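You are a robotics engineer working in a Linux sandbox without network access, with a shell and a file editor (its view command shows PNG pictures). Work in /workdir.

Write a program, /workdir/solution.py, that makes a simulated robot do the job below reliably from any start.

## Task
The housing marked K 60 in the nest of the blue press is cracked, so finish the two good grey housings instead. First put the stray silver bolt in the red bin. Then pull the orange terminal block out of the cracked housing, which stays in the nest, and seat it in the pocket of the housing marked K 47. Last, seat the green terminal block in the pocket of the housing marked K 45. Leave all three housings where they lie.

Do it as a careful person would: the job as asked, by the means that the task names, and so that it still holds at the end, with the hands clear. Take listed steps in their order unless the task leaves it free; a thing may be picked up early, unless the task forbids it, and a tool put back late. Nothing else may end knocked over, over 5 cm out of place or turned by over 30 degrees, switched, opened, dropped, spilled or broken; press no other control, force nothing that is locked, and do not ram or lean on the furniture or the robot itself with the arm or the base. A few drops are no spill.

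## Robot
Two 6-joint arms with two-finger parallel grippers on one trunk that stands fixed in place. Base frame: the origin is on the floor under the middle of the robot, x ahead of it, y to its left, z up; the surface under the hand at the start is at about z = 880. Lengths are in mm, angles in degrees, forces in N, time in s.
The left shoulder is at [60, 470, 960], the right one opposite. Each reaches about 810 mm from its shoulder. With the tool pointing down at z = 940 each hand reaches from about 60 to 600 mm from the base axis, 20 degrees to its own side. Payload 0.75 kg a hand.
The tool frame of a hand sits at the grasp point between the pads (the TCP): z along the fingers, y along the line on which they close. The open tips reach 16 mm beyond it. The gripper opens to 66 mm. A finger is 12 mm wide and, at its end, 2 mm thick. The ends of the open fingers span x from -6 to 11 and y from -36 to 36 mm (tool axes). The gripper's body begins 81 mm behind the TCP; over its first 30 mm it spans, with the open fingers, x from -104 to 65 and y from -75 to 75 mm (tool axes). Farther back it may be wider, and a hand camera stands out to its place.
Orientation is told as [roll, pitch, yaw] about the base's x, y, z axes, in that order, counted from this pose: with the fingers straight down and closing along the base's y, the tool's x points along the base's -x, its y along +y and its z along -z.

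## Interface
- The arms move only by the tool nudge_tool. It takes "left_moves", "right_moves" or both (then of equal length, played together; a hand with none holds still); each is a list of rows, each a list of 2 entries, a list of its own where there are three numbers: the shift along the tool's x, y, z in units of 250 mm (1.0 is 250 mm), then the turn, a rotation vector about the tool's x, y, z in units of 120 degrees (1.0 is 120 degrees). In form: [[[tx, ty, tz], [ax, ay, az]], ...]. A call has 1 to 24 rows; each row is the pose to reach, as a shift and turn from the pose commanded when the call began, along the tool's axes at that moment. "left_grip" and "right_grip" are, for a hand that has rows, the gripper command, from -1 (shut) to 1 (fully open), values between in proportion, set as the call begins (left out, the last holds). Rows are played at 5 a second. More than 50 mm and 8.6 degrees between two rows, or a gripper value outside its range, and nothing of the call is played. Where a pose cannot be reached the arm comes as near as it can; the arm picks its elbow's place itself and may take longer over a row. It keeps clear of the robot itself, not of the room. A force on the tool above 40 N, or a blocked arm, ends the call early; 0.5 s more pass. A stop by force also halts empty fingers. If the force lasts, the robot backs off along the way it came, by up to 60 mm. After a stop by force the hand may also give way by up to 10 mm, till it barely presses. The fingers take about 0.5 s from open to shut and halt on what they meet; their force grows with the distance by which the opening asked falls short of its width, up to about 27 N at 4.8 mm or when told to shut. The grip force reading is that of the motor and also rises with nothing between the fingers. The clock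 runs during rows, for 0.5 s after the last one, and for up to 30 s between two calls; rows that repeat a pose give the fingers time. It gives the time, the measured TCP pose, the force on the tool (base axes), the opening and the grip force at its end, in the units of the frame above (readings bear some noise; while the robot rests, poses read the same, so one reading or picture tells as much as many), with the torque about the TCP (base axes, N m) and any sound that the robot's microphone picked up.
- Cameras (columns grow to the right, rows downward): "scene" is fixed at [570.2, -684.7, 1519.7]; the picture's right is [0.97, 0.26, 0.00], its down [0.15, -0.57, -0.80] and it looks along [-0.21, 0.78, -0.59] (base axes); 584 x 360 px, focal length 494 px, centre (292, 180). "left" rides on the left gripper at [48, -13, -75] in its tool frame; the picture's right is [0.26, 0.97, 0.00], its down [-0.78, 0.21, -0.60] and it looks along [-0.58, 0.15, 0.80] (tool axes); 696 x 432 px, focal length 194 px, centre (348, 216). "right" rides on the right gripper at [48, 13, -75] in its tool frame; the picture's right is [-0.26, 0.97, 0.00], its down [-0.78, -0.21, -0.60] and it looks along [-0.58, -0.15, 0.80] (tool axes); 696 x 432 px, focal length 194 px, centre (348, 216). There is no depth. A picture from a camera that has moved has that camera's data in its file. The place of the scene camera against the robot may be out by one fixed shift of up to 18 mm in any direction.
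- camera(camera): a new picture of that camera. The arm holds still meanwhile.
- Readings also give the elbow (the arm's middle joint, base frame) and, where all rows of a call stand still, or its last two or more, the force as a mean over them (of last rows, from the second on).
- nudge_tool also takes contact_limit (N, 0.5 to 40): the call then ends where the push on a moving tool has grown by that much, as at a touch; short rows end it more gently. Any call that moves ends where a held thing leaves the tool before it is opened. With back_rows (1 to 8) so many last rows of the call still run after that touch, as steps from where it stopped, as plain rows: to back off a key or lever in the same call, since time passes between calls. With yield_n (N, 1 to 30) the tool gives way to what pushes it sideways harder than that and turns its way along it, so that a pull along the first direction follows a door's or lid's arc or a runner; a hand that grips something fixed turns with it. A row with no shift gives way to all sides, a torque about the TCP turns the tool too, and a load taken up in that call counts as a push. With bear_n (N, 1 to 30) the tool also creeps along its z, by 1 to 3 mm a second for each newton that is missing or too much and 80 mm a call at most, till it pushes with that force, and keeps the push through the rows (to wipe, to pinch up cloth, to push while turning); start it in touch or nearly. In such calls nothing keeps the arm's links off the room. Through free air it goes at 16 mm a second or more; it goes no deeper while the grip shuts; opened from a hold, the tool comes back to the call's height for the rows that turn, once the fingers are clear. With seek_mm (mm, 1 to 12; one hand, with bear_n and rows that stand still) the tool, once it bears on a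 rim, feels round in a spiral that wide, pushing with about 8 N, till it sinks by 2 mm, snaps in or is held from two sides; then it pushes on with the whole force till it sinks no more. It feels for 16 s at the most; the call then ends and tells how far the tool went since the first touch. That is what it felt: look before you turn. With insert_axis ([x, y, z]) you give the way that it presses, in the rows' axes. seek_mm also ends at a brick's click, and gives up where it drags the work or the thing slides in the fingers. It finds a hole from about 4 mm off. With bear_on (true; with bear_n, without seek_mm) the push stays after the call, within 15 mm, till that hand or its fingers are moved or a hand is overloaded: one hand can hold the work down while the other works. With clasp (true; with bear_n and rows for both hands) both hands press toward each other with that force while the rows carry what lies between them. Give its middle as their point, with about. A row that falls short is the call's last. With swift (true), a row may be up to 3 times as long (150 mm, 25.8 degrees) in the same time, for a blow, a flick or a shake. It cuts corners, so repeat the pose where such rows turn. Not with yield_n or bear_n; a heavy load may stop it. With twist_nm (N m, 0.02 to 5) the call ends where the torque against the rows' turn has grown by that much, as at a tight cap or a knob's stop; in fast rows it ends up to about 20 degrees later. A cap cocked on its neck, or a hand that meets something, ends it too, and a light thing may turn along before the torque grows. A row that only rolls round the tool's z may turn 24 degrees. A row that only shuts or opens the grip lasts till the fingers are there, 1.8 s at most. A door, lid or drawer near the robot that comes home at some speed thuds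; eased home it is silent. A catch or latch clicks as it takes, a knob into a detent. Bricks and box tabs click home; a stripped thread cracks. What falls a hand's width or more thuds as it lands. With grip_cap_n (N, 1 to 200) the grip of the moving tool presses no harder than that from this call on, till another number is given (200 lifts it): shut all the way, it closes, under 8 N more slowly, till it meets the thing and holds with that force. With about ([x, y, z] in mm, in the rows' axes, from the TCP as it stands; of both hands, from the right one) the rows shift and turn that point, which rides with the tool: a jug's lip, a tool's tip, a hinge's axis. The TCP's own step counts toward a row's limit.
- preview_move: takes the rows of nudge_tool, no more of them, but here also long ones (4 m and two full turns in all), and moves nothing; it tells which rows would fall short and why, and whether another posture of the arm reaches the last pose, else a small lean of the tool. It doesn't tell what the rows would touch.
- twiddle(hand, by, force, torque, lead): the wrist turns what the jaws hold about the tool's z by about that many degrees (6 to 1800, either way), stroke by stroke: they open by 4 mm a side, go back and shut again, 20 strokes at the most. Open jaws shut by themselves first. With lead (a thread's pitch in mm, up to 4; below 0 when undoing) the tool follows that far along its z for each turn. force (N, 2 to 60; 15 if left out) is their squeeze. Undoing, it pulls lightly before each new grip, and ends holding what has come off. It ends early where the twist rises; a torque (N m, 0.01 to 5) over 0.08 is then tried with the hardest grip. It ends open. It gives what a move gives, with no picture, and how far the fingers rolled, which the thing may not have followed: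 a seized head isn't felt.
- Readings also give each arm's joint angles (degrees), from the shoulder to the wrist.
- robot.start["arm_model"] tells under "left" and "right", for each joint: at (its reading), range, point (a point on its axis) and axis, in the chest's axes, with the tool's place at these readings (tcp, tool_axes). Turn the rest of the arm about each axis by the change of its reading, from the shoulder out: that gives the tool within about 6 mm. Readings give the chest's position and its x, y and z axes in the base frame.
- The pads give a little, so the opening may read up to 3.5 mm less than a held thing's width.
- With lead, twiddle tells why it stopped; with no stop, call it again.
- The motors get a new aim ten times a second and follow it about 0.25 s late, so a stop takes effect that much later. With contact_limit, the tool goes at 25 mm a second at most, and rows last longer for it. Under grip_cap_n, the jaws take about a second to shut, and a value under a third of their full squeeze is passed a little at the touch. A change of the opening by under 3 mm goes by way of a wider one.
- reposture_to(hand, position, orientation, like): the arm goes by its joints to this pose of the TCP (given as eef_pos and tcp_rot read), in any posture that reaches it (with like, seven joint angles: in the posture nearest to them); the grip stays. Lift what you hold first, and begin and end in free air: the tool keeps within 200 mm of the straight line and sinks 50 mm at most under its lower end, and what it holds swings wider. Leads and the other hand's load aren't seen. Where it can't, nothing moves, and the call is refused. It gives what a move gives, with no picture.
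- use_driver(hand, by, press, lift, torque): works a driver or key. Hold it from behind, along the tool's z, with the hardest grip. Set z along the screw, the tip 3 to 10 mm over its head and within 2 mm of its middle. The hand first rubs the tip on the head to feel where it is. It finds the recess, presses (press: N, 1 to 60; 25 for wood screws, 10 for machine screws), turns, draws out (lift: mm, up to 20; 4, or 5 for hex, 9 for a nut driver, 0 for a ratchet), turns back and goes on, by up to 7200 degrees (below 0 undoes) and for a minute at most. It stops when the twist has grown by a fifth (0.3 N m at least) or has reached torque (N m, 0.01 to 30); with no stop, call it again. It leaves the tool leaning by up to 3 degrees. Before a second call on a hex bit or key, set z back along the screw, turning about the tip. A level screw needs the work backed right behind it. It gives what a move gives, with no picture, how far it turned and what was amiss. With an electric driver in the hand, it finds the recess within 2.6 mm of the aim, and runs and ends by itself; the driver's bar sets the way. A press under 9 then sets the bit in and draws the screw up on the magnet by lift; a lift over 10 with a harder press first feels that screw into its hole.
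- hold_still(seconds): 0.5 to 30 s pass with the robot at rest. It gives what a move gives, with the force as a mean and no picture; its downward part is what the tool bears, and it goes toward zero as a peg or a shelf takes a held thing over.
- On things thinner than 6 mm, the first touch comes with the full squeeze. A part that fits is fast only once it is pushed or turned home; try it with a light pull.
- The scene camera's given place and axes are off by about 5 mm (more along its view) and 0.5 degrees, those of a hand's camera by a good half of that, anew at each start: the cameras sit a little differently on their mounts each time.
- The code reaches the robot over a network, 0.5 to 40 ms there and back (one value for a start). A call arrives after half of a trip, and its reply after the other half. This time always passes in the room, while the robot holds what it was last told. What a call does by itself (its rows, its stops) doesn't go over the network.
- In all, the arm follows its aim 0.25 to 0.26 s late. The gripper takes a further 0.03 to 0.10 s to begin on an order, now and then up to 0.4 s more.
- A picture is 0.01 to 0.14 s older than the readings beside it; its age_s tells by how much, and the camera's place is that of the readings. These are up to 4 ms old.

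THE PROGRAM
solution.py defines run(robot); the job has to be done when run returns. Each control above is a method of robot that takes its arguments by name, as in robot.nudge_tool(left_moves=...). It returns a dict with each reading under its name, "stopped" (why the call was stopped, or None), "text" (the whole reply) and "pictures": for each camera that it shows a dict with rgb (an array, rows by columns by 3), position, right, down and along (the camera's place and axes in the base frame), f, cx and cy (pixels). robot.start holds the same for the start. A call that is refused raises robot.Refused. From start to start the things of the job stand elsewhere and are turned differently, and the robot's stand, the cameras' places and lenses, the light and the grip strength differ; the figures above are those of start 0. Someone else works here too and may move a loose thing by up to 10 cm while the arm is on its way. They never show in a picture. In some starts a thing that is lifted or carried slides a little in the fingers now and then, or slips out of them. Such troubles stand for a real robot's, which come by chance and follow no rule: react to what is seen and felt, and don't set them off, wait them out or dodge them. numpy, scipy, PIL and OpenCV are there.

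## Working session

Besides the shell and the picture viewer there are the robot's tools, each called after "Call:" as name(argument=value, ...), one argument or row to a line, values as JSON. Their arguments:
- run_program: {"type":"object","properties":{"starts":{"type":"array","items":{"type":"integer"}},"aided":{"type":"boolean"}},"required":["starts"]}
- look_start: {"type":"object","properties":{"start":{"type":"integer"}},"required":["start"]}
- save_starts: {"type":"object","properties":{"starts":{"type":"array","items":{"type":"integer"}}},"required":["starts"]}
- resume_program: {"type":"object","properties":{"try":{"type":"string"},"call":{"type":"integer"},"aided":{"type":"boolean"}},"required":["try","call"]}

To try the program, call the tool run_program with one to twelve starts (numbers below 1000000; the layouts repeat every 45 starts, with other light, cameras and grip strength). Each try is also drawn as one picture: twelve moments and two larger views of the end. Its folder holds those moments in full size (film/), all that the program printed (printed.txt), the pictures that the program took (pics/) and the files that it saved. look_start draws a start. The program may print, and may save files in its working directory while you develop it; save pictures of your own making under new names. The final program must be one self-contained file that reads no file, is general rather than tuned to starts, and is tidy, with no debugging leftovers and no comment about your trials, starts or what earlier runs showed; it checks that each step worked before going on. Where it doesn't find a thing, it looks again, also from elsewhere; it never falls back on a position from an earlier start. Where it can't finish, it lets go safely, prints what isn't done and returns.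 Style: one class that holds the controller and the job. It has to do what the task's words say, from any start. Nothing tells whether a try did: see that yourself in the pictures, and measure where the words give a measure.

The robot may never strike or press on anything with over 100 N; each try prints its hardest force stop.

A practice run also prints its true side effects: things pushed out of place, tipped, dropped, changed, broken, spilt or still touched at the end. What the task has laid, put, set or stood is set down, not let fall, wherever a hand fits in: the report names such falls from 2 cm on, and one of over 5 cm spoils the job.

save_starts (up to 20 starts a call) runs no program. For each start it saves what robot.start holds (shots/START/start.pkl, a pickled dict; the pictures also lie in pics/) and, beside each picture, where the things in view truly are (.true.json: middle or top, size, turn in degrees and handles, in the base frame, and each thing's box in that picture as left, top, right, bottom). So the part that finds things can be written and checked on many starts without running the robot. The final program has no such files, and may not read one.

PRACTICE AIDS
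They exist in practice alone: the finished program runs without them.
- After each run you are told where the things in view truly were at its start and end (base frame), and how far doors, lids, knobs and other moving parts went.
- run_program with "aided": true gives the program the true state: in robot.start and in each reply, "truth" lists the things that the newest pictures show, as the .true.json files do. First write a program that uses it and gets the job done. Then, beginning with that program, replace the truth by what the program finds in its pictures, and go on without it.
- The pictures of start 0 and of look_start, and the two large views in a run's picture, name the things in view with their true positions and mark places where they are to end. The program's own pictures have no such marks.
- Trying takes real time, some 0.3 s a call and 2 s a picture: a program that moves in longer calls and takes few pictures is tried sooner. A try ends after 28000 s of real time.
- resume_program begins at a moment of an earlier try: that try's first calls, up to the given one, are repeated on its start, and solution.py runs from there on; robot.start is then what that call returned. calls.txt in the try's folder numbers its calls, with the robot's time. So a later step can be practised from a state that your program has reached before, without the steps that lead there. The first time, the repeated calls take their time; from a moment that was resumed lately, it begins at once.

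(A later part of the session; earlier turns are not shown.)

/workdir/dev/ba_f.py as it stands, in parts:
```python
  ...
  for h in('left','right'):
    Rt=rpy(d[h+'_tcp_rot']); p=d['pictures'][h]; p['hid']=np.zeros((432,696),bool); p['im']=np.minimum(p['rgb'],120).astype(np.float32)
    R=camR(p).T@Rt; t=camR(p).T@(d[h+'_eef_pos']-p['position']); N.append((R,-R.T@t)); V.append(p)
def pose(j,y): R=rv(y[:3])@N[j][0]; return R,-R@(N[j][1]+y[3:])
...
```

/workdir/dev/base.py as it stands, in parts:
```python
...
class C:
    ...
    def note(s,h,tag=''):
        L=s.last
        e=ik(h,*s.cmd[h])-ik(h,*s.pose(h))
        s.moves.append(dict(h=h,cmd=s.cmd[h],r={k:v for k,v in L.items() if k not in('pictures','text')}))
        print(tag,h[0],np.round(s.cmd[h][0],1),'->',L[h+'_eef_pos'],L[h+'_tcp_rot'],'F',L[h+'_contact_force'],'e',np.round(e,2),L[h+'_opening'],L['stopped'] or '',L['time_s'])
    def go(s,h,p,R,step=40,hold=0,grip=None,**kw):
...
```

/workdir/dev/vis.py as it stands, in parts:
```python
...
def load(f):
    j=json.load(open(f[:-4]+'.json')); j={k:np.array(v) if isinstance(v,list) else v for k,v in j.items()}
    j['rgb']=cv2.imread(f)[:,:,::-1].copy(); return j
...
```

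View /workdir/view/a.png

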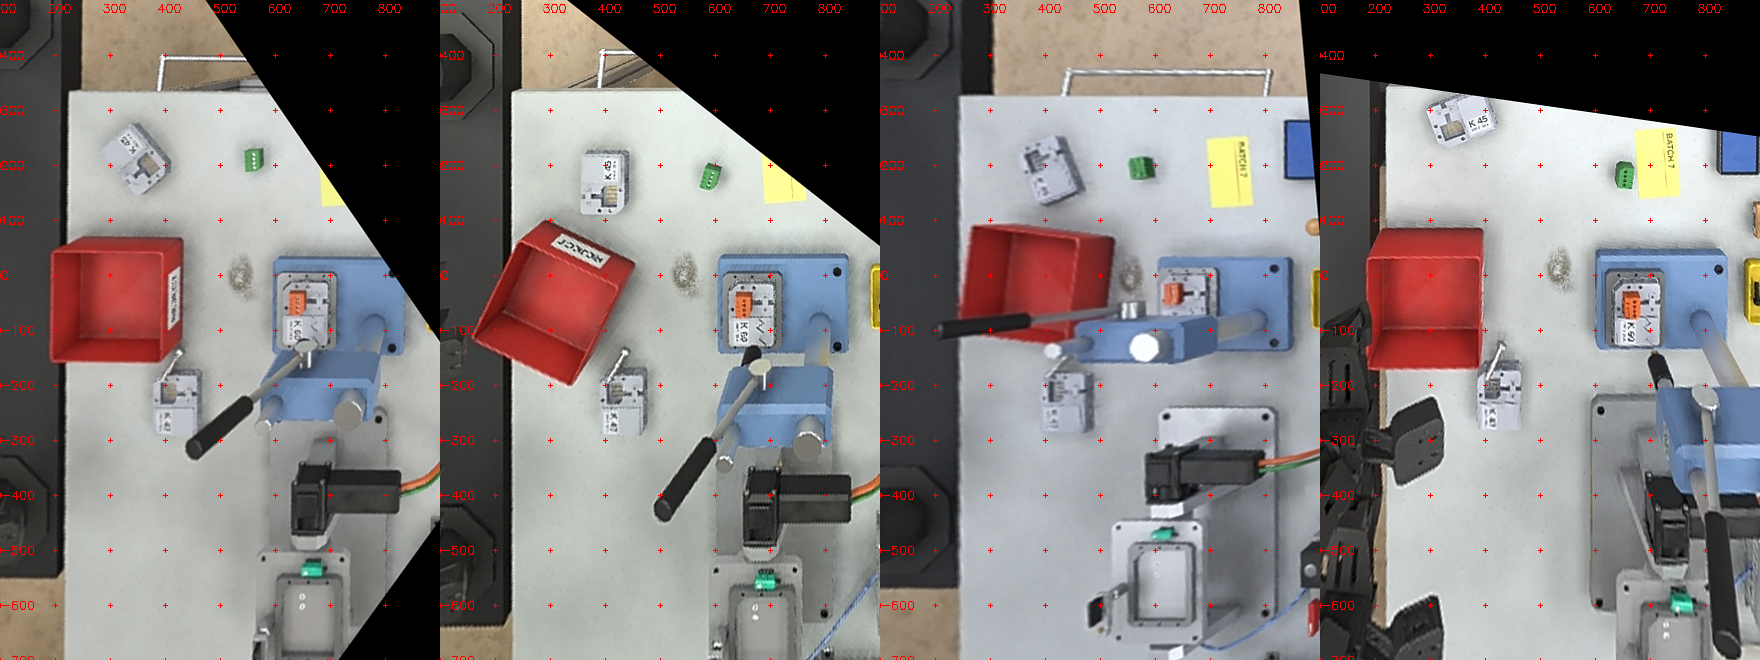

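```bash
cd /workdir
cd dev; cat > p1.py <<'E'
"""Finish two switch housings: bolt into the bin, orange block into K 47, green block into K 45.

Poses are 4 x 4 matrices, lengths are in mm and angles in degrees. The arms' own readings are
only good to a centimetre, so every grasp and insertion is steered by the hand's camera, which
fits edge models of the parts to its pictures.
"""
from itertools import product
from types import SimpleNamespace

import cv2
import numpy as np
from scipy.optimize import least_squares, minimize
from scipy.spatial.transform import Rotation

HANDS = ("left", "right")
BENCH = 880.0
UP = np.array([0.0, 0.0, 1.0])


# ---------------------------------------------------------------------------------- geometry

def spin(vector):
    return Rotation.from_rotvec(np.asarray(vector, float), degrees=True).as_matrix()


def turn_of(matrix):
    return Rotation.from_matrix(matrix).as_rotvec(degrees=True)


def pose(place=(0, 0, 0), axes=np.eye(3)):
    result = np.eye(4)
    result[:3, :3], result[:3, 3] = axes, place
    return result


def level(x, y, z, yaw=0.0):
    return pose((x, y, z), spin((0, 0, yaw)))


def inverse(frame):
    return pose(-frame[:3, :3].T @ frame[:3, 3], frame[:3, :3].T)


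def apply(frame, points):
    return np.asarray(points, float) @ frame[:3, :3].T + frame[:3, 3]


def shifted(frame, by):
    return pose(frame[:3, 3] + by, frame[:3, :3])


def raised(frame, by):
    return shifted(frame, by * UP)


def nudged(frame, twist):
    """The frame shifted by twist[:3] and turned about its own origin by twist[3:]."""
    return pose(frame[:3, 3] + twist[:3], spin(twist[3:]) @ frame[:3, :3])


def twist_between(start, end):
    return np.r_[end[:3, 3] - start[:3, 3], turn_of(end[:3, :3] @ start[:3, :3].T)]


def gap_between(start, end):
    """Distance and angle between two poses."""
    twist = twist_between(start, end)
    return np.linalg.norm(twist[:3]), np.linalg.norm(twist[3:])


def yaw_of(frame):
    return np.degrees(np.arctan2(frame[1, 0], frame[0, 0]))


def angle_between(a, b):
    return np.degrees(np.arctan2(np.linalg.norm(np.cross(a, b)), np.dot(a, b)))


def unit(vectors):
    vectors = np.asarray(vectors, float)
    return vectors / np.maximum(np.linalg.norm(vectors, axis=-1, keepdims=True), 1e-9)


def corners(low, high):
    return np.array(list(product(*zip(low, high))), float)


# ------------------------------------------------------------------------ shapes of the parts
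#
# Housing: origin in the middle of the pocket's rim, x toward the label, y along the cable channel.
# Block: origin in its middle, z toward the screws; it fits when its axes are the housing's.
# Bolt: origin in the middle of its head, x along the shank.
# Bin: origin in the middle of its underside.
# Press, test fixture and bench: in the frame of the housing that lies in the press's nest.

RIM_HEIGHT, NEST_RIM_HEIGHT, POCKET_DEPTH, LABEL_HEIGHT = 20.0, 50.0, 12.0, 4.3
POCKET = [(-19.5, 14.5), (-19.5, -14.5), (19.5, -14.5), (19.5, 7.93), (12.93, 14.5)]
HOUSING_OUTLINE = [(-32, 51), (-32, -12), (-17, -27), (76, -27), (76, 51)]
HOUSING_HOLES = [(-25.85, 17.0), (-25.85, -3.0), (12.0, -20.8)]
HOUSING_BOXES = [((-33, -28, -20), (77, 52, 0)), ((24, -24, 0), (74, 48, 4.3)),
                 ((-16, 32, 0), (16, 42, 4))]
LETTER_K = [[(33.65, 5.9), (33.65, -5.4)], [(36.0, 0.1), (41.3, 5.9)], [(36.9, 0.5), (41.7, -5.4)]]
DIGITS = {"4": [[(54.45, 5.9), (54.45, -5.4)], [(48.3, -2.3), (56.7, -2.3)],
                [(49.0, -1.7), (54.0, 5.9)]],
          "5": [[(65, 5.1), (59.5, 5.1), (59.2, 0.5), (62, 1.5), (64.5, 0), (65, -2), (64, -4.2),
                 (61.7, -4.9), (59.3, -4), (58.6, -2.8)]],
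          "7": [[(58.3, 5.1), (65, 5.1), (62.3, 0), (61, -5.4)]]}

BLOCK_HALF = np.array([18.5, 13.3, 12.9])
BLOCK_OUTLINE = [(-18.5, -13.25), (18.5, -13.25), (18.5, 7.05), (12.2, 13.35), (-18.5, 13.35)]
BLOCK_CORNERS = np.array([(x, y, z) for x, y in BLOCK_OUTLINE for z in (-12.9, 12.9)])
TERMINALS = (-12, -4, 4, 12)
SEATED = level(0, 0, BLOCK_HALF[2] - POCKET_DEPTH)

BOLT_LENGTH, BOLT_RADIUS, BOLT_HEAD_RADIUS = 54.0, 5.0, 9.0
BIN_HALF, BIN_HEIGHT, BIN_WALL = 95.0, 80.0, 4.0
BIN_BOX = ((-BIN_HALF, -BIN_HALF, 0), (BIN_HALF, BIN_HALF, BIN_HEIGHT))

PRESS_BLUE = [((-60, -56, -50), (108, 182, -28)), ((20, 2, 122), (78, 162, 198))]
PRESS_BOXES = PRESS_BLUE + [
    ((-45, -40, -28), (89, 64, -12)),      # nest
    ((35, 12, 50), (63, 40, 240)),         # ram
    ((27, 110, -28), (71, 154, 220)),      # column
    ((-8, 30, 150), (20, 72, 240)),        # lever's hub
    ((-10, -26, 240), (18, 42, 380)),      # lever
    ((205, -60, -50), (600, 160, -36)),    # test fixture's plate
    ((225, -42, -36), (600, 160, 150))]    # test fixture
BENCH_TOP = ((-363, -428), (900, 400))

# Kinds of edge samples: darker on the left, any contrast, gold on the left, a coloured outline.
DARK, ANY, GOLD, OUTLINE = range(4)


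def edge(start, end, count, kind, face=UP, other_face=(0, 0, 0)):
    """Samples along an edge, which shows where just one of its two faces does."""
    start, end = np.array(start, float), np.array(end, float)
    return [np.r_[start + (end - start) * (i + 1) / (count + 1), unit(end - start), face,
                  other_face, kind] for i in range(count)]


def edge_line(points, z, spacing, kind):
    return [sample for a, b in zip(points, points[1:]) for sample in
            edge((*a, z), (*b, z), max(1, int(np.linalg.norm(np.subtract(a, b)) / spacing)), kind)]


def edge_ring(x, y, z, radius):
    return [np.r_[x + radius * np.cos(a), y + radius * np.sin(a), z, -np.sin(a), np.cos(a), 0, UP,
                  0, 0, 0, DARK] for a in np.linspace(0, 2 * np.pi, 10, endpoint=False)]


def edge_prism(outline, bottom, tops, spacing):
    """The outline edges of an upright prism whose corners reach the given heights."""
    outline = np.array(outline, float)
    sides = np.roll(outline, -1, axis=0) - outline
    faces = np.c_[unit(sides)[:, ::-1] * (1, -1), np.zeros(len(sides))]
    samples = []
    for i, (a, b) in enumerate(zip(outline, outline + sides)):
        count = int(np.linalg.norm(b - a) / spacing)
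        samples += edge((*a, tops[i]), (*b, tops[(i + 1) % len(tops)]), count, OUTLINE, UP, faces[i])
        samples += edge((*a, bottom), (*b, bottom), count, OUTLINE, faces[i], -UP)
        samples += edge((*a, bottom), (*a, tops[i]), int((tops[i] - bottom) / spacing), OUTLINE,
                        faces[i - 1], faces[i])
    return samples


def housing_edges(cracked):
    samples = edge_line([(-4.5, 14.5)] + POCKET + [(4.5, 14.5)], 0, 2, DARK)
    for near, far in ((14.5, 31), (44, 51)):
        samples += edge_line([(4.5, near), (4.5, far)], 0, 2, DARK)
        samples += edge_line([(-4.5, far), (-4.5, near)], 0, 2, DARK)
    samples += edge_line([(4.5, 32.3), (-4.5, 32.3)], 1.9, 2.5, DARK)
    samples += edge_line([(-4.5, 41.9), (4.5, 41.9)], 1.9, 2.5, DARK)
    for x, y in HOUSING_HOLES:
        samples += edge_ring(x, y, 0, 3.4)
    for x in TERMINALS:
        strip = [(x - 1.2, -9.75), (x + 1.2, -9.75), (x + 1.2, 9.75), (x - 1.2, 9.75)]
        samples += edge_line(strip + strip[:1], -11.45, 3.8, GOLD)
    for line in ([(-32, 47), (-32, -12), (-17, -27), (70, -27)], [(70, 51), (6, 51)],
                 [(-6, 51), (-28, 51)]):
        samples += edge_line(line, 0, 3.5, ANY)
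    label = [(29.1, -17.95), (29.1, 7.95), (69.05, 7.95), (69.05, -17.95)]
    samples += edge_line(label + label[:1], LABEL_HEIGHT, 3, DARK)
    for a, b in map(np.array, LETTER_K + ([] if cracked else DIGITS["4"][:2])):
        side = unit(b - a)[::-1] * (0.95, -0.95)
        samples += edge_line([a + side, b + side], LABEL_HEIGHT, 2.5, DARK)
        samples += edge_line([b - side, a - side], LABEL_HEIGHT, 2.5, DARK)
    return np.array(samples)


def block_edges():
    top = BLOCK_HALF[2]
    samples = [s for s in edge_prism(BLOCK_OUTLINE, -top, [top] * 5, 2.5)
               if s[1] > -5.7 or s[2] < top - 2.5]
    samples += edge((-18.5, -13.25, top - 4.5), (18.5, -13.25, top - 4.5), 6, OUTLINE, UP, (0, -1, 0))
    for x in TERMINALS:
        samples += edge_ring(x, 3.27, top, 3.08)
        samples += edge_line([(x + 3, -5.67), (x - 3, -5.67)], top, 2, DARK)
        wire_hole = [(x - 2.4, 8.6), (x - 2.4, 3.0), (x + 2.4, 3.0), (x + 2.4, 8.6)]
        for (xa, za), (xb, zb) in zip(wire_hole, wire_hole[1:]):
            samples += edge((xa, -13.1, za), (xb, -13.1, zb), 2, DARK, (0, -1, -0.3))
    return np.array(samples)


def finger_edges(opening):
    samples = []
    for side in (1, -1):
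        for a, b, count in (((-18.2, 4.17, -34), (-1.58, 0, 15.85), 16),
                            ((-1.58, 0, 15.85), (8.0, 0, 15.85), 4),
                            ((8.0, 1.41, 15.85), (16.7, 16.92, -24), 16)):
            ends = (np.array([a, b]) + (0, opening / 2, 0)) * (1, side, 1)
            samples += edge(*ends[::-side], count, DARK, (1, 0, 0))
    return np.array(samples)


HOUSING_EDGES, CRACKED_EDGES, BLOCK_EDGES = housing_edges(False), housing_edges(True), block_edges()
BIN_EDGES = np.array(edge_prism([(-91, -95), (91, -95), (95, -91), (95, 91), (91, 95), (-91, 95),
                                 (-95, 91), (-95, -91)], 0, [BIN_HEIGHT] * 8, 8))

# A finger's cross sections: z, the span in x, and the span in y beyond half the opening.
FINGER = np.array([(16, -2, 8, 0, 2), (-24, -15, 20, 3, 17), (-45, -21, 27, 4, 23),
                   (-58, -22, 34, 4, 25), (-72, -20, 24, 2, 25)], float)


E
cat > p2.py <<'E'
# ------------------------------------------------------------------------------------ vision

# Hue from, hue to, least saturation, and the direction of the colour in RGB.
COLOURS = {"red": (-14, 7, 0.38, (1, -0.5, -0.5)), "orange": (8, 23, 0.42, (1, -0.2, -0.8)),
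           "green": (100, 150, 0.26, (-0.5, 1, -0.5)), "blue": (205, 232, 0.26, (-1, 0, 1))}


def make_view(picture, camera):
    """A picture, balanced so that the bench is an even grey, with its camera's pose."""
    rgb = picture["rgb"].astype(np.float32)
    pixels = rgb[::4, ::4].reshape(-1, 3)
    peak = pixels.max(axis=1)
    grey = pixels[(np.ptp(pixels, axis=1) < 0.2 * peak) & (peak > 100) & (peak < 252)]
    if len(grey) > 100:
        rgb *= 185 / np.median(grey, axis=0)
    hsv = cv2.cvtColor(cv2.GaussianBlur(rgb, (0, 0), 0.6), cv2.COLOR_RGB2HSV)
    return SimpleNamespace(rgb=rgb, hsv=hsv, camera=camera, f=picture["f"],
                           centre=np.array([picture["cx"], picture["cy"]]) - 0.5,
                           blind=np.zeros(rgb.shape[:2], bool))


def camera_pose(picture):
    axes = np.stack([picture["right"], picture["down"], picture["along"]], axis=1)
    return pose(picture["position"], Rotation.from_matrix(axes).as_matrix())


def project(view, points):
    local = apply(inverse(view.camera), points)
    return view.f * local[..., :2] / np.maximum(local[..., 2:], 3.0) + view.centre


def on_plane(view, pixel, z):
    """Where a pixel's ray meets the level plane z; far away for a ray that does not sink."""
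    ray = view.camera[:3, :3] @ np.r_[(pixel - view.centre) / view.f, 1]
    return view.camera[:3, 3] + ray * (z - view.camera[2, 3]) / min(ray[2], -1e-3)


def in_sight(view, pixels, margin=3):
    height, width = view.blind.shape
    u, v = np.round(pixels[..., 0]).astype(int), np.round(pixels[..., 1]).astype(int)
    inside = (u >= margin) & (u < width - margin) & (v >= margin) & (v < height - margin)
    return inside & ~view.blind[np.clip(v, 0, height - 1), np.clip(u, 0, width - 1)]


def sample(image, pixels, interpolation=cv2.INTER_LINEAR):
    pixels = np.clip(pixels, -10, 4000).astype(np.float32)
    return cv2.remap(image, pixels[..., 0], pixels[..., 1], interpolation,
                     borderMode=cv2.BORDER_REPLICATE)


def silhouette(view, solids, grow=0):
    """The pixels covered by convex solids, each given by its corners."""
    mask = np.zeros(view.blind.shape, np.uint8)
    for points in solids:
        depth = apply(inverse(view.camera), points)[:, 2] - 3.0
        ahead = depth > 0
        if ahead.any():
            cuts = [a + (b - a) * da / (da - db) for a, da in zip(points[ahead], depth[ahead])
                    for b, db in zip(points[~ahead], depth[~ahead])]
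            pixels = project(view, np.vstack([points[ahead]] + cuts))
            cv2.fillConvexPoly(mask, cv2.convexHull(np.round(pixels * 4).astype(np.int32)), 1, shift=2)
    if grow:
        mask = cv2.dilate(mask, np.ones((2 * grow + 1,) * 2, np.uint8))
    return mask > 0


def hiding(view, mask):
    return SimpleNamespace(**{**vars(view), "blind": mask})


def finger_solids(tool, opening):
    sections = [[corners((x0, opening / 2 + y0, z), (x1, opening / 2 + y1, z))[::2] * (1, side, 1)
                 for z, x0, x1, y0, y1 in FINGER] for side in (1, -1)]
    return [apply(tool, np.vstack(pair)) for finger in sections for pair in zip(finger, finger[1:])]


def colour_mask(view, colour):
    low, high, saturation, _ = COLOURS[colour]
    return (((view.hsv[..., 0] - low) % 360 < high - low) & (view.hsv[..., 1] > saturation)
            & (view.hsv[..., 1] * view.hsv[..., 2] > 13))


def colour_blobs(view, colour, z):
    """Patches of a colour, largest first, with their place and width if they lie at height z."""
    mask = (colour_mask(view, colour) & ~view.blind).astype(np.uint8)
    mask = cv2.morphologyEx(mask, cv2.MORPH_CLOSE, np.ones((3, 3), np.uint8))
    mask = cv2.morphologyEx(mask, cv2.MORPH_OPEN, np.ones((3, 3), np.uint8))
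    _, labels, stats, middles = cv2.connectedComponentsWithStats(mask)
    blobs = []
    for i in 1 + np.argsort(-stats[1:, cv2.CC_STAT_AREA])[:12]:
        area = stats[i, cv2.CC_STAT_AREA]
        place = on_plane(view, middles[i], z)
        local = apply(inverse(view.camera), place)
        if area >= 16 and local[2] > 0:
            width = np.sqrt(area * unit(local)[2]) * local[2] / view.f
            blobs.append(SimpleNamespace(mask=labels == i, pixel=middles[i], place=place, width=width))
    return blobs


def find_edges(view, frame, edges, reach, tint):
    """Looks for each visible edge sample within reach pixels of where the pose puts it."""
    toward_eye = apply(inverse(frame), view.camera[:3, 3]) - edges[:, :3]
    front = np.sum(toward_eye * edges[:, 6:9], axis=1) > 0
    shown = front != (np.sum(toward_eye * edges[:, 9:12], axis=1) > 0)
    at_rim = edges[:, :2] - toward_eye[:, :2] * edges[:, 2:3] / np.maximum(toward_eye[:, 2:], 1)
    shown &= (edges[:, 12] != GOLD) | np.all(np.abs(at_rim) < (17.5, 12.5), axis=1)
    pixels = project(view, apply(frame, edges[:, :3]))
    shown &= in_sight(view, pixels)
    if shown.sum() < 8:
        return None
    edges, pixels, kind = edges[shown], pixels[shown], edges[shown, 12:]
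    forward = edges[:, 3:6] * np.where(front[shown], 0.1, -0.1)[:, None]
    along = unit(project(view, apply(frame, edges[:, :3] + forward)) - pixels)
    normals = along[:, ::-1] * (-1, 1)
    step = 0.25 if reach < 5 else 0.75
    offsets = np.arange(-reach - 1, reach + 1.01, step)
    line = pixels[:, None] + normals[:, None] * offsets[:, None]
    profile = sum(sample(view.rgb, line + k * along[:, None], cv2.INTER_CUBIC) for k in (-1, 0, 1)) / 3
    span = round(0.75 / step)
    slope, offsets = profile[:, 2 * span:] - profile[:, :-2 * span], offsets[span:-span]
    contrast, fading = np.linalg.norm(slope, axis=2) / np.sqrt(3), -slope @ np.array(tint, float)
    strength = np.select([kind == DARK, kind == ANY, kind == GOLD],
                         [slope.mean(axis=2), contrast, slope @ (-1, 0, 0.5)],
                         fading if reach > 2.5 else contrast * (fading > 1))
    rows = np.arange(len(edges))
    best = 1 + np.argmax((strength * np.exp(-0.5 * (offsets / reach) ** 2))[:, 1:-1], axis=1)
    before, peak, after = (strength[rows, best + k] for k in (-1, 0, 1))
    offset = offsets[best] + step * np.clip((before - after) / (2 * (before + after) - 4 * peak - 1e-6), -1, 1)
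    offset += 0.19 * np.clip(slope[rows, best].mean(axis=1) / 25, -1, 1)  # light bleeds into dark
    found = (peak > 4) & (peak >= before) & (peak >= after)
    return SimpleNamespace(points=edges[:, :3], pixels=pixels + normals * offset[:, None], normals=normals,
                           weights=found * np.clip(peak / 25, 0, 1), kinds=kind[:, 0])


def fit_edges(view, frame, edges, reaches, slack, tint=(0, 0, 0), expected=None):
    """Fits a pose to a picture. slack: how far each of its six freedoms may stray from expected."""
    expected = frame if expected is None else expected
    stiffness = np.diag(1 / np.square(np.array(slack, float)))
    to_camera = inverse(view.camera)
    for reach in reaches:
        seen = find_edges(view, frame, edges, reach, tint)
        if seen is None:
            return SimpleNamespace(pose=frame, share=0.0, count=0, marks=0.0, doubt=np.full(6, 99.0))
        noise = 0.2 * reach
        for _ in range(4):
            world = apply(frame, seen.points)
            local = apply(to_camera, world)
            depth = np.maximum(local[:, 2:], 3.0)
            misses = np.sum((project(view, world) - seen.pixels) * seen.normals, axis=1)
            inward = -np.sum(seen.normals * local[:, :2] / depth, axis=1)
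            by_shift = view.f / depth * np.c_[seen.normals, inward] @ to_camera[:3, :3]
            jacobian = np.c_[by_shift, np.radians(np.cross(world - frame[:3, 3], by_shift))]
            weights = seen.weights / (noise ** 2 + misses ** 2)
            normal = jacobian.T @ (weights[:, None] * jacobian) + stiffness
            pull = jacobian.T @ (weights * misses) + stiffness @ twist_between(expected, frame)
            frame = nudged(frame, -np.linalg.solve(normal, pull))
    good = (seen.weights > 0) & (np.abs(misses) < 0.7)
    marks = seen.kinds == DARK
    return SimpleNamespace(pose=frame, share=good.mean(), count=int(good.sum()),
                           marks=np.sum((good * seen.weights)[marks]) - 0.3 * marks.sum(),
                           doubt=np.sqrt(np.diag(np.linalg.inv(normal))))


def overlap(view, mask, solids):
    drawn = silhouette(view, solids) & ~view.blind
    return np.count_nonzero(drawn & mask) / max(1, np.count_nonzero(drawn | mask))


def match_boxes(view, mask, boxes, guesses):
    """The level pose at which boxes best cover a mask, and how well they do."""
    def misfit(frame):
        return -overlap(view, mask, [apply(frame, corners(*box)) for box in boxes])

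    def moved(frame, by):
        return nudged(frame, np.r_[by[:2], 0, 0, 0, by[2]])

    results = []
    for guess in sorted(guesses, key=misfit)[:3]:
        best = minimize(lambda by: misfit(moved(guess, by)), np.zeros(3), method="Nelder-Mead",
                        options={"initial_simplex": np.vstack([np.zeros(3), np.diag([20, 20, 10])]),
                                 "xatol": 1.0, "fatol": 0.002, "maxfev": 120})
        results.append((moved(guess, best.x), -best.fun))
    return max(results, key=lambda result: result[1])


def on_bench(place):
    return 170 < place[0] < 780 and abs(place[1]) < 600


def find_press(view):
    """The pose of the housing in the nest, from the blue press and the orange block it holds."""
    blue = colour_mask(view, "blue") & ~view.blind
    results = []
    for blob in colour_blobs(view, "orange", BENCH + NEST_RIM_HEIGHT + 9):
        if on_bench(blob.place) and 10 < blob.width < 55:
            near = silhouette(view, [blob.place + corners((-190, -190, -60), (190, 190, 200))])
            guesses = [level(*blob.place[:2], BENCH + NEST_RIM_HEIGHT, yaw) for yaw in range(0, 360, 3)]
            scores = [overlap(view, blue & near, [apply(guess, corners(*box)) for box in PRESS_BLUE])
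                      for guess in guesses]
            results.append((guesses[np.argmax(scores)], max(scores)))
    frame, score = max(results, key=lambda result: result[1], default=(None, 0))
    return frame if score > 0.3 else None


def find_bin(view):
    blobs = [b for b in colour_blobs(view, "red", BENCH + 40) if on_bench(b.place) and b.width > 90]
    if not blobs:
        return None
    guesses = [level(*blobs[0].place[:2], BENCH, yaw) for yaw in range(0, 90, 15)]
    frame, score = match_boxes(view, blobs[0].mask, [BIN_BOX], guesses)
    return fit_bin(view, frame).pose if score > 0.7 else None


def fit_bin(view, frame, slack=(20, 20, 0.1, 0.1, 0.1, 10)):
    return fit_edges(view, frame, BIN_EDGES, (14, 8, 5, 3, 3), slack, COLOURS["red"][3])


def top_view(view, frame, low, high, scale):
    """The grey picture of a rectangle in a frame's xy plane (rows along y), and where it is seen."""
    x, y = np.meshgrid(np.arange(low[0], high[0], scale), np.arange(low[1], high[1], scale))
    pixels = project(view, apply(frame, np.dstack([x, y, 0 * x])))
    return sample(view.hsv[..., 2], pixels), in_sight(view, pixels)


def draw_strokes(canvas, strokes, origin, scale, width, shade):
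    for stroke in strokes:
        points = np.round((np.array(stroke) - origin) / scale).astype(np.int32)
        cv2.polylines(canvas, [points], False, shade, max(1, round(width / scale)))


def housing_templates(scale, radius):
    """A sketch of a housing's top and its mask for each of 36 headings, centred on the pocket."""
    fine = 0.5
    sketch, mask = np.ones((2, round(2 * radius / fine), round(2 * radius / fine)), np.float32)
    mask[:] = 0
    cv2.fillPoly(mask, [np.int32((np.array(HOUSING_OUTLINE) * 0.97 + radius) / fine)], 1)
    draw_strokes(sketch, [[(0, 14), (0, 28)], [(0, 46), (0, 51)]], -radius, fine, 9, 0.55)
    cv2.fillPoly(sketch, [np.int32((np.array(POCKET) + radius) / fine)], 0.4)
    draw_strokes(sketch, [[(-6, 0), (6, 0)]], -radius, fine, 17, 0.62)
    draw_strokes(sketch, [[hole, hole] for hole in HOUSING_HOLES], -radius, fine, 6.8, 0.35)
    draw_strokes(sketch, LETTER_K + DIGITS["4"], -radius, fine, 1.6, 0.3)
    draw_strokes(sketch, DIGITS["5"] + DIGITS["7"], -radius, fine, 1.6, 0.6)
    draw_strokes(sketch, [[(35, -11), (63, -11)]], -radius, fine, 4, 0.85)
    sketch = cv2.GaussianBlur(sketch, (0, 0), 1.3 / fine)
    size = round(2 * radius / scale)
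    templates = []
    for yaw in range(0, 360, 10):
        turn = spin((0, 0, yaw))[:2, :2] * fine / scale
        warp = np.c_[turn, radius / scale - turn @ np.full(2, radius / fine)]
        templates.append((yaw, *(cv2.warpAffine(layer, warp, (size, size)) for layer in (sketch, mask))))
    return templates


def housing_guesses(view, low, high, count):
    """The likeliest poses of housings whose pockets lie in a rectangle of the bench."""
    scale, radius = 2.0, 96.0
    grey, seen = top_view(view, level(0, 0, BENCH + RIM_HEIGHT), np.subtract(low, radius),
                          np.add(high, radius), scale / 2)
    grey, seen = (cv2.resize(layer.astype(np.float32), None, fx=0.5, fy=0.5, interpolation=cv2.INTER_AREA)
                  for layer in ((grey - 150) * seen, seen))

    def total(image, kernel):
        return cv2.matchTemplate(image, kernel, cv2.TM_CCORR)

    scores, yaws = [], []
    for yaw, sketch, mask in housing_templates(scale, radius):
        area = total(seen, mask) + 1
        grey_sum, sketch_sum = total(grey, mask), total(seen, mask * sketch)
        grey_spread = np.maximum(total(grey * grey, mask) - grey_sum ** 2 / area, 0) + 150 * area
        sketch_spread = np.maximum(total(seen, mask * sketch ** 2) - sketch_sum ** 2 / area, 0) + 8
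        match = (total(grey, mask * sketch) - grey_sum * sketch_sum / area) / np.sqrt(grey_spread * sketch_spread)
        scores.append(match * np.minimum(1, area / (0.7 * mask.sum())) * (grey_sum / area > -50))
        yaws.append(yaw)
    best, heading = np.max(scores, axis=0), np.argmax(scores, axis=0)
    guesses = []
    while len(guesses) < count and best.max() > 0.3:
        row, column = np.unravel_index(best.argmax(), best.shape)
        frame = level(low[0] + column * scale, low[1] + row * scale, BENCH + RIM_HEIGHT, yaws[heading[row, column]])
        guesses.append(SimpleNamespace(pose=frame, score=best.max()))
        cv2.circle(best, (int(column), int(row)), round(25 / scale), 0, -1)
    return guesses


def fit_housing(view, frame, edges=HOUSING_EDGES):
    """The best fit from a rough pose, which is tried nearer and farther along the line of sight."""
    sight = frame[:3, 3] - view.camera[:3, 3]
    first = float(np.clip(5 * view.f / np.linalg.norm(sight), 3, 9))
    fits = [fit_edges(view, shifted(frame, farther * unit(sight)), edges, (first, 0.7 * first, 3, 3, 2, 2),
                      (15, 15, 15, 3, 3, 8)) for farther in (0, 9, -9)]
    return max(fits, key=lambda fit: fit.marks)


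def read_label(view, frame):
    """'K 45' or 'K 47' by the last digit on a housing, or None where it cannot be told."""
    low, high, scale = np.array([57.3, -7.0]), (67.5, 7.5), 0.25
    grey, seen = top_view(view, frame @ level(0, 0, LABEL_HEIGHT), low - 0.75, np.add(high, 0.75), scale)
    scores = {}
    for digit in "57":
        sketch = np.ones(np.subtract(grey.shape, 6), np.float32)
        draw_strokes(sketch, DIGITS[digit], low, scale, 1.7, 0)
        scores[digit] = cv2.matchTemplate(grey, cv2.GaussianBlur(sketch, (0, 0), 2.5), cv2.TM_CCOEFF_NORMED).max()
    digit = max(scores, key=scores.get)
    clear = seen.mean() > 0.9 and scores[digit] > max(0.55, min(scores.values()) + 0.15)
    return "K 4" + digit if clear else None


def resting_axes():
    """The block's axes as it lies on each of its six sides; the first is upright."""
    return [spin(turn) for turn in ((0, 0, 0), (90, 0, 0), (-90, 0, 0), (0, 90, 0), (0, -90, 0), (180, 0, 0))]


def fit_block(view, colour, frame, slack, reaches=(6, 4, 3, 2, 2), expected=None):
    """Fits a block's pose and rates it by its edges, its markings and the colour it covers."""
    fit = fit_edges(view, frame, BLOCK_EDGES, reaches, slack, COLOURS[colour][3], expected)
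    solid = apply(fit.pose, BLOCK_CORNERS)
    near = silhouette(view, [solid], 8) & ~view.blind
    fit.cover = overlap(view, filled(colour_mask(view, colour) & near) & near, [solid])
    fit.score = fit.share + fit.cover + fit.marks / 60
    return fit


def filled(mask):
    """The convex hull of a mask."""
    result = np.zeros(mask.shape, np.uint8)
    if mask.any():
        cv2.fillConvexPoly(result, cv2.convexHull(cv2.findNonZero(mask.astype(np.uint8))), 1)
    return result > 0


def cropped(view, mask, margin):
    """The part of a view around a mask, and that part of the mask."""
    x, y, width, height = cv2.boundingRect(mask.astype(np.uint8))
    left, top = max(0, x - margin), max(0, y - margin)
    part = np.s_[top:y + height + margin, left:x + width + margin]
    return SimpleNamespace(rgb=view.rgb[part].copy(), hsv=view.hsv[part], blind=view.blind[part], f=view.f,
                           camera=view.camera, centre=view.centre - (left, top)), mask[part]


def match_block(view, colour, mask, guesses, slack):
    """The best fit to a patch of colour among rough poses, each first slid onto the patch."""
    view, mask = cropped(view, filled(mask) & ~view.blind, 45)
    patch = cv2.moments(mask.astype(np.uint8))
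    tried = []
    for frame in guesses:
        for _ in range(3):
            drawn = cv2.moments((silhouette(view, [apply(frame, BLOCK_CORNERS)]) & ~view.blind).astype(np.uint8))
            if drawn["m00"] > 0:
                slide = [patch[m] / patch["m00"] - drawn[m] / drawn["m00"] for m in ("m10", "m01")]
                local = apply(inverse(view.camera), frame[:3, 3])
                farther = np.clip(np.sqrt(drawn["m00"] / patch["m00"]) - 1, -3 / local[2], 3 / local[2])
                frame = shifted(frame, view.camera[:3, :3] @ (np.r_[slide, 0] * local[2] / view.f + farther * local))
        tried.append((overlap(view, mask, [apply(frame, BLOCK_CORNERS)]), frame))
    tried.sort(key=lambda result: -result[0])
    fits = [fit_block(view, colour, frame, slack) for _, frame in tried[:max(4, len(tried) // 2)]]
    return max(fits, key=lambda fit: fit.score)


E
cat > build.sh <<'E'
#!/bin/sh
cd /workdir/dev; cat p1.py p2.py $(ls p3.py p4.py 2>/dev/null) > job.py
E
chmod +x build.sh; ./build.sh
cat > t_scene.py <<'E'
from job import *
import pickle,json,time
np.set_printoptions(suppress=True,linewidth=220,precision=0)
def truth(s):
    T={}
    for c in ['scene','left','right']:
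        for t in json.load(open(f'../shots/{s}/pics/000_{c}.true.json'))['things']:
            n=t['name']; p=t.get('centre',t.get('top'))
            if n=='terminal block': n='orange' if p[2]>900 else 'green'
            T[n]=np.r_[p,t.get('yaw',0)]
    return T
def err(F,t,m=360): return None if F is None else np.r_[F[:2,3]-t[:2],(yaw_of(F)-t[3]+m/2)%m-m/2]
if __name__=='__main__':
  for s in range(30):
    d=pickle.load(open(f'../shots/{s}/start.pkl','rb')); T=truth(s); p=d['pictures']['scene']; v=make_view(p,camera_pose(p)); t0=time.time()
    o=[s,'press',err(find_press(v),T['orange']),'bin',err(find_bin(v),T['red reject bin'],90),'green',[np.r_[b.place[:2]-T['green'][:2],b.width] for b in colour_blobs(v,'green',893) if on_bench(b.place)]]
    for g in housing_guesses(v,(220,-520),(700,480),4):
        n=[k for k in('K 47 pocket','K 45 pocket') if np.linalg.norm(T[k][:2]-g.pose[:2,3])<35]
        f=fit_housing(v,g.pose)
        o+=['|',(n[0][2:4]+str(err(g.pose,T[n[0]]))) if n else 'X','%.2f/%d'%(g.score,f.marks)]
    print(*o,'%.1fs'%(time.time()-t0))
E
python3 t_scene.py
```

```text
0 press [ -5. -22.   6.] bin [ -2. -16.   2.] green [array([ -5., -15.,  32.])] | 45[  0. -18.   3.] 0.72/97 | 47[ -2. -17.   0.] 0.67/113 | X 0.60/-12 | X 0.59/-6 0.8s
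1 press [ 3.  7. -3.] bin [5. 1. 2.] green [array([ 2.,  2., 33.])] | 45[4. 0. 0.] 0.77/104 | 47[6. 5. 0.] 0.71/96 | X 0.64/-2 | X 0.61/-15 0.8s
2 press [-12.  -9.   6.] bin [-8. -2. -1.] green [array([-12., -10.,  32.])] | 47[-8. -3.  0.] 0.68/81 | 45[ -9. -11.  -1.] 0.68/90 | X 0.68/-12 | X 0.66/-2 0.8s
3 press [-2.  4. -3.] bin [-2.  5.  1.] green [array([-0.,  3., 31.])] | 45[-2.  4. -1.] 0.73/103 | 47[-4.  5.  0.] 0.72/88 | X 0.64/-21 | X 0.62/-27 0.8s
4 press [-5. 10. -3.] bin [-9.  5. -0.] green [array([-8.,  7., 36.])] | 45[-10.   7.  -7.] 0.72/107 | 47[-10.   5.   0.] 0.72/87 | X 0.64/-9 | X 0.63/-6 0.8s
5 press [ 3. -1. -3.] bin [ 2. -9. -0.] green [array([ 2., -4., 34.])] | 45[ 0. -6.  4.] 0.69/101 | 47[ 2. -9.  0.] 0.66/84 | X 0.64/-12 | X 0.61/-1 0.8s
6 press [  1. -18.   3.] bin [  2. -13.   2.] green [array([  1., -19.,  35.])] | 47[  2. -15.   0.] 0.68/104 | 45[  1. -16.   5.] 0.67/90 | X 0.67/-14 | X 0.65/-6 0.8s
7 press [ -4. -11.   3.] bin [-1. -4. -0.] green [array([ -1., -12.,  34.])] | X 0.65/-12 | X 0.64/2 | 47[-2. -5.  0.] 0.64/108 | 45[ 1. -9.  5.] 0.63/65 0.9s
8 press [15.  2.  0.] bin [13. -1. -0.] green [array([14., -3., 32.])] | 45[15. -3. -5.] 0.71/111 | X 0.65/-12 | X 0.60/-21 | X 0.58/-36 0.8s
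9 press [ 5. 10. -3.] bin [ 7.  6. -2.] green [array([ 4.,  7., 32.])] | 47[6. 7. 0.] 0.73/87 | 45[5. 4. 0.] 0.70/104 | X 0.63/-17 | X 0.63/6 0.9s
10 press [ -5. -14.   3.] bin [ 2. -4.  1.] green [array([  0., -11.,  30.])] | 45[  4. -11.   2.] 0.72/64 | 47[ 0. -5.  0.] 0.68/92 | X 0.64/-25 | X 0.60/-12 0.8s
11 press [-3. -3.  3.] bin [ 2. -0.  3.] green [array([-3., -0., 32.])] | 45[-3. -1.  4.] 0.65/76 | X 0.64/-5 | X 0.64/-23 | 47[2. 1. 0.] 0.63/82 0.8s
12 press [-15.   3.   3.] bin [-12.   5.   1.] green [array([-13.,   7.,  33.])] | 45[-15.   7.  -1.] 0.69/95 | X 0.65/-13 | X 0.58/-32 | X 0.58/-20 0.8s
13 press [16. -5. -3.] bin [ 14. -16.  -0.] green [array([ 14., -12.,  34.])] | 45[ 14. -14.  -1.] 0.75/98 | 47[ 16. -15.   0.] 0.68/88 | X 0.62/-16 | X 0.62/0 0.8s
14 press [ -4. -14.   3.] bin [ 0. -8.  2.] green [array([ -1., -14.,  31.])] | 47[ 0. -7.  0.] 0.69/107 | 45[  0. -19.   8.] 0.66/80 | X 0.63/-7 | X 0.61/-11 0.8s
15 press [12.  8. -3.] bin [12. -2.  1.] green [array([12.,  5., 35.])] | 45[10.  1.  0.] 0.74/106 | 47[14.  3.  0.] 0.67/83 | X 0.61/-1 | X 0.55/-24 0.9s
16 press [ -1. -10.   6.] bin [ 2. -5. -0.] green [array([  2., -10.,  31.])] | 45[  5. -12.   1.] 0.68/101 | X 0.67/10 | 47[ 4. -7.  0.] 0.64/99 | X 0.60/-17 0.8s
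17 press [12.  9. -3.] bin [17.  2. -2.] green [array([13.,  1., 33.])] | 47[18.  9.  0.] 0.67/84 | X 0.64/-17 | X 0.55/-12 | X 0.55/-19 0.8s
18 press [-2. 20. -3.] bin [4. 9. 1.] green [array([-0., 13., 33.])] | 45[2. 9. 5.] 0.73/83 | X 0.66/-7 | X 0.58/-25 | X 0.56/-8 0.9s
19 press [-8. 21. -3.] bin [-2. 13. -1.] green [array([-6., 14., 34.])] | 45[-4. 13. -1.] 0.75/118 | 47[-4. 21.  0.] 0.71/86 | X 0.64/-4 | X 0.58/-25 0.9s
20 press [19.  0.  0.] bin [19.  0.  2.] green [array([17., -2., 33.])] | 45[18. -1. -2.] 0.74/81 | 47[18.  3.  0.] 0.68/85 | X 0.65/-21 | X 0.64/0 0.8s
21 press [ 11. -11.   3.] bin [13. -9.  2.] green [array([ 12., -12.,  34.])] | 45[ 12. -15.  -1.] 0.71/70 | 47[12. -9.  0.] 0.71/68 | X 0.61/-1 | X 0.57/-34 0.8s
22 press [  0. -24.   3.] bin [  3. -15.  -1.] green [array([  6., -25.,  31.])] | X 0.66/13 | 47[  2. -15.   0.] 0.65/98 | 45[  8. -23.  -1.] 0.63/82 | X 0.62/-1 0.8s
23 press [ -6. -15.   3.] bin [  1. -15.   4.] green [array([ 3., -3., 21.])] | 47[  0. -11.   0.] 0.67/71 | 45[ -1. -20.   2.] 0.66/85 | X 0.62/-8 | X 0.61/-19 0.8s
24 press [  2. -15.   3.] bin [ 8. -8.  0.] green [array([  8., -13.,  33.])] | 45[ 11. -17.  -3.] 0.71/94 | 47[ 8. -9.  0.] 0.70/102 | X 0.65/-8 | X 0.62/-17 0.9s
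25 press [  5. -15.   3.] bin [ 13. -10.   3.] green [array([  8., -15.,  32.])] | 47[10. -9.  0.] 0.72/88 | X 0.66/5 | X 0.60/-20 | 45[ 18. -18. 144.] 0.59/-2 0.8s
26 press [3. 7. 3.] bin [ 5.  7. -1.] green [array([ 6.,  6., 31.])] | X 0.67/5 | 45[8. 8. 5.] 0.67/71 | X 0.59/-22 | 47[ 4. 11.  0.] 0.58/89 0.8s
27 press [ -2. -27.   6.] bin [  5. -20.   0.] green [array([ -1., -30.,  34.])] | X 0.67/10 | 47[  6. -21.   0.] 0.65/100 | X 0.63/-1 | 45[  4. -32.   0.] 0.63/92 0.8s
28 press [ 7.  1. -3.] bin [11. -5. -2.] green [array([ 7., -6., 32.])] | 45[ 8. -4. -1.] 0.77/101 | 47[10. -1.  0.] 0.65/77 | X 0.64/-7 | X 0.57/-13 0.8s
29 press [-8.  9.  0.] bin [-6.  5.  3.] green [array([-7.,  2., 31.])] | 45[-7.  2. -0.] 0.73/102 | 47[-6.  7.  0.] 0.69/96 | X 0.61/-18 | X 0.61/-3 0.8s
```

```bash
cd /workdir
cd dev; python3 - <<'E'
s=open('p2.py').read()
s=s.replace('''    scale, radius = 2.0, 96.0
''','''    scale, radius = 2.0, 96.0
    coloured = cv2.morphologyEx(np.uint8(view.hsv[..., 1] > 0.24), cv2.MORPH_OPEN, np.ones((9, 9), np.uint8))
    view = hiding(view, view.blind | (cv2.dilate(coloured, np.ones((3, 3), np.uint8)) > 0))
''')
open('p2.py','w').write(s)
E
cat > p3.py <<'E'
# -------------------------------------------------------------------------------------- arms

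UPPER_ARM, FOREARM, HAND_LENGTH = 305.85, 300.0, 199.7
FINGERS_DOWN = np.diag([-1.0, 1.0, -1.0])
FULL_OPENING = 66.0


def zyz(a, b, c):
    return Rotation.from_euler("ZYZ", (a, b, c), degrees=True).as_matrix()


def arm_pose(shoulder, joints):
    """The tool's pose. joints: waist, shoulder, elbow, forearm roll, wrist bend, wrist roll."""
    forearm = zyz(joints[0], joints[1] + joints[2], 0)
    axes = forearm @ zyz(*joints[3:])
    wrist = shoulder + UPPER_ARM * zyz(joints[0], joints[1], 0)[:, 2] + FOREARM * forearm[:, 2]
    return pose(wrist + HAND_LENGTH * axes[:, 2], axes)


def arm_joints(shoulder, tool):
    """The joints for a pose, with the elbow up and the wrist bent forward."""
    span = tool[:3, 3] - HAND_LENGTH * tool[:3, 2] - shoulder
    bend = np.arccos(np.clip((span @ span - UPPER_ARM ** 2 - FOREARM ** 2) / (2 * UPPER_ARM * FOREARM), -1, 1))
    lean = (np.arctan2(np.hypot(*span[:2]), span[2])
            - np.arctan2(FOREARM * np.sin(bend), UPPER_ARM + FOREARM * np.cos(bend)))
    waist, lean, bend = np.degrees([np.arctan2(span[1], span[0]), lean, bend])
    wrist = zyz(waist, lean + bend, 0).T @ tool[:3, :3]
    return np.r_[waist, lean, bend, np.degrees([np.arctan2(wrist[1, 2], wrist[0, 2]),
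                                                np.arccos(np.clip(wrist[2, 2], -1, 1)),
                                                np.arctan2(wrist[2, 1], -wrist[2, 0])])]


E
cat > p4.py <<'E'
class Job:
    def __init__(self, robot):
        self.robot, self.state = robot, robot.start
        chest = np.array(robot.start["chest position"])
        self.shoulder = {h: chest + robot.start["arm_model"][h]["point"][1] for h in HANDS}
        self.aim = {h: self.tool(h) for h in HANDS}
        self.play = {h: np.array([[-0.15, 0.4, -0.1, -0.1, 0.0, -0.2], [0.15, 2.0, 0.55, 0.1, 0.2, 0.2]]) for h in HANDS}
        self.mount = {}

    def tool(self, hand):
        axes = Rotation.from_euler("xyz", self.state[hand + "_tcp_rot"], degrees=True).as_matrix()
        return pose(self.state[hand + "_eef_pos"], axes @ FINGERS_DOWN)

    def joints(self, hand, tool):
        return arm_joints(self.shoulder[hand], tool)

    def calibrate(self, hand, picture):
        view = make_view(picture, inverse(self.tool(hand)) @ camera_pose(picture))
        view.rgb = np.minimum(view.rgb, 120)
        edges = finger_edges(self.state[hand + "_opening"])
        fits = [fit_edges(view, level(x, y, 0), edges, (12, 8, 5, 3, 2, 2), (3, 3, 3, 0.3, 0.3, 0.3), expected=np.eye(4))
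                for x, y in ((0, 0), (3, 3), (3, -3), (-3, 3), (-3, -3))]
        fit = max(fits, key=lambda fit: fit.marks)
        self.mount[hand] = inverse(fit.pose) @ view.camera
        return fit

    def look(self, hand):
        picture = self.robot.camera(camera=hand)["pictures"][hand]
        view = make_view(picture, self.tool(hand) @ self.mount[hand])
        view.blind = silhouette(view, finger_solids(self.tool(hand), self.state[hand + "_opening"]), 3)
        return view

    def reposture(self, hand, goal):
        angles = Rotation.from_matrix(goal[:3, :3] @ FINGERS_DOWN).as_euler("xyz", degrees=True)
        self.state = self.robot.reposture_to(hand=hand, position=goal[:3, 3].tolist(), orientation=angles.tolist())
        self.aim[hand] = goal

    def send(self, hand, aims, **options):
        for first in range(0, len(aims), 24):
            steps = [inverse(self.aim[hand]) @ aim for aim in aims[first:first + 24]]
            rows = [[(s[:3, 3] / 250).tolist(), (turn_of(s[:3, :3]) / 120).tolist()] for s in steps]
            self.state = self.robot.nudge_tool(**{hand + "_moves": rows}, **options)
            self.aim[hand] = self.aim[hand] @ steps[-1]
            if self.state["stopped"]:
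                self.aim[hand] = self.tool(hand)
                return False
        return True

    def grip(self, hand, opening, rows=1, **options):
        return self.send(hand, [self.aim[hand]] * rows, **{hand + "_grip": 2 * opening / FULL_OPENING - 1}, **options)

    def move(self, hand, goal, step=30, **options):
        start, end = self.joints(hand, self.tool(hand)), self.joints(hand, goal)
        rising, falling = self.play[hand]
        if abs(end[1] - start[1]) < 0.3:
            jac = np.array([twist_between(goal, arm_pose(self.shoulder[hand], end + 0.01 * e)) / 0.01 for e in np.eye(6)]).T
            w = np.array([1, 1, 1, .3, .3, .3])[:, None]
            free = [0, 2, 3, 4, 5]
            end[free] += np.linalg.lstsq(w * jac[:, free], w[:, 0] * jac[:, 1] * (end[1] - start[1]), rcond=None)[0]
            end[1] = start[1]
        way = np.clip((end - start) / 0.1, -1, 1)
        lag = (rising + falling) / 2 + way * (rising - falling) / 2
        aim = arm_pose(self.shoulder[hand], end - lag)
        first = arm_pose(self.shoulder[hand], start - lag)
        twist = twist_between(first, aim)
        n = int(np.ceil(max(np.linalg.norm(twist[:3]) / step, np.linalg.norm(twist[3:]) / 8, 0.5)))
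        ok = self.send(hand, [nudged(first, twist * k / n) for k in range(n + 1)] + [aim], **options)
        now = self.joints(hand, self.tool(hand))
        self.dbg = (end - start, now - end, now - end + lag)
        if ok:
            for j in range(3):
                if abs(way[j]) == 1:
                    self.play[hand][int(way[j] < 0), j] += (now - end)[j] * (0.7 if j == 1 else 0.3)
        return ok
E
./build.sh
cat > harness.py <<'E'
import pickle, numpy as np
np.set_printoptions(suppress=True,linewidth=220,precision=2)
class Spy:
    """Wraps the robot and logs all replies."""
    def __init__(s,r): s.r=r; s.start=r.start; s.Refused=r.Refused; s.log=[('start',{},r.start)]; s.truth=r.start.get('truth')
    def __getattr__(s,n):
        def f(**kw):
            o=getattr(s.r,n)(**kw); s.log.append((n,kw,o)); s.truth=o.get('truth',s.truth)
            extra=[l for l in o['text'].split('\n') if not l.startswith(('left_','right_','chest','time_s','taken','left joints','right joints'))]
            if extra or o['stopped']: print('   [call %d %s]'%(len(s.log)-1,n),o['stopped'],extra)
            return o
        return f
    def save(s): pickle.dump(s.log,open('log.pkl','wb'))
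    def T(s,name):
        for t in s.truth or []:
            if t['name']==name: return np.r_[t.get('centre',t.get('top')),t.get('yaw',0),t.get('tilt',0)]
    def all(s,name): return [np.r_[t.get('centre',t.get('top')),t.get('yaw',0),t.get('tilt',0)] for t in s.truth or [] if t['name']==name]
E
cat > ../solution.py <<'E'
import sys; sys.path.insert(0,'/workdir/dev')
from job import *
from harness import *
def run(robot):
    r=Spy(robot)
    try: go(r)
    finally: r.save(); print(' '*3000)
def go(r):
    J=Job(r); h='left'
    for k in HANDS:
        f=J.calibrate(k,r.start['pictures'][k]); print(k,twist_between(np.eye(4),f.pose),f.share)
    def mv(g,**kw):
        J.move(h,g,**kw); print('  mv err',twist_between(g,J.tool(h)),'dq',J.dbg[0][:3],'lag',J.dbg[2],'F',J.state[h+'_contact_force'])
    G=[t for t in r.all('terminal block') if t[2]<900][0]; B=level(*G[:4]); K=r.T('K 45 pocket'); H=level(K[0],K[1],900,K[3])
    grasp=level(0,0,0,90)@pose((0,0,12.9-11),FINGERS_DOWN)@level(-3,0,-16)
    J.reposture(h,raised(B@grasp,150))
    for up in (70,30,30,12,0,0):
        mv(raised(B@grasp,up)); v=J.look(h); b=colour_blobs(v,'green',893)[0]
        f=match_block(v,'green',b.mask,[level(*b.place,y) for y in range(0,360,30)] if up==70 else [B],(15,15,15,3,3,20)); 
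        print('block',twist_between(B,f.pose),f.share,f.cover,f.marks,f.doubt); B=f.pose
    J.grip(h,0,4); print('opening',J.state[h+'_opening'],J.state[h+'_finger_force'],r.all('terminal block'))
    held=inverse(grasp)
    def see(first=False):
        nonlocal held,H
        v=J.look(h); T=J.tool(h)
        f=fit_block(hiding(v,v.blind&False),'green',T@held,(3,3,3,5,5,5)); print(' held',twist_between(inverse(grasp),inverse(T)@f.pose),'%.2f %.2f'%(f.share,f.cover),f.doubt); held=inverse(T)@f.pose
        if first is None: return
        v.blind|=silhouette(v,[apply(f.pose,BLOCK_CORNERS)],3)
        if first:
            g=housing_guesses(v,H[:2,3]-40,H[:2,3]+40,1)[0]; f=fit_housing(v,g.pose)
        else: f=fit_edges(v,H,HOUSING_EDGES,(5,3,2,2),(3,3,3,.5,.5,1))
        print(' housing',twist_between(H,f.pose),'%.2f %d %d'%(f.share,f.count,f.marks),f.doubt); H=f.pose
        print(' REL',twist_between(SEATED,inverse(H)@T@held),'call',len(r.log)-1)
    mv(raised(J.tool(h),60)); see(None)
    g=raised(H@SEATED@grasp,50); mv(g@level(-35,0,0)); see(True); mv(raised(H@SEATED@inverse(held),35)@level(-35,0,0)); see()
    for up in (30,22,17,15,15,14,9,4,0):
        mv(H@raised(SEATED,up)@inverse(held),step=10); see()
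    print(r.all('terminal block'),r.T('K 45 pocket'))
    mv(H@raised(SEATED,-4)@inverse(held),step=2); see()
    print(r.all('terminal block'),r.T('K 45 pocket'))
    J.grip(h,50,3); mv(raised(J.tool(h),50)); J.look(h)
E
```

```text
(no output)
```

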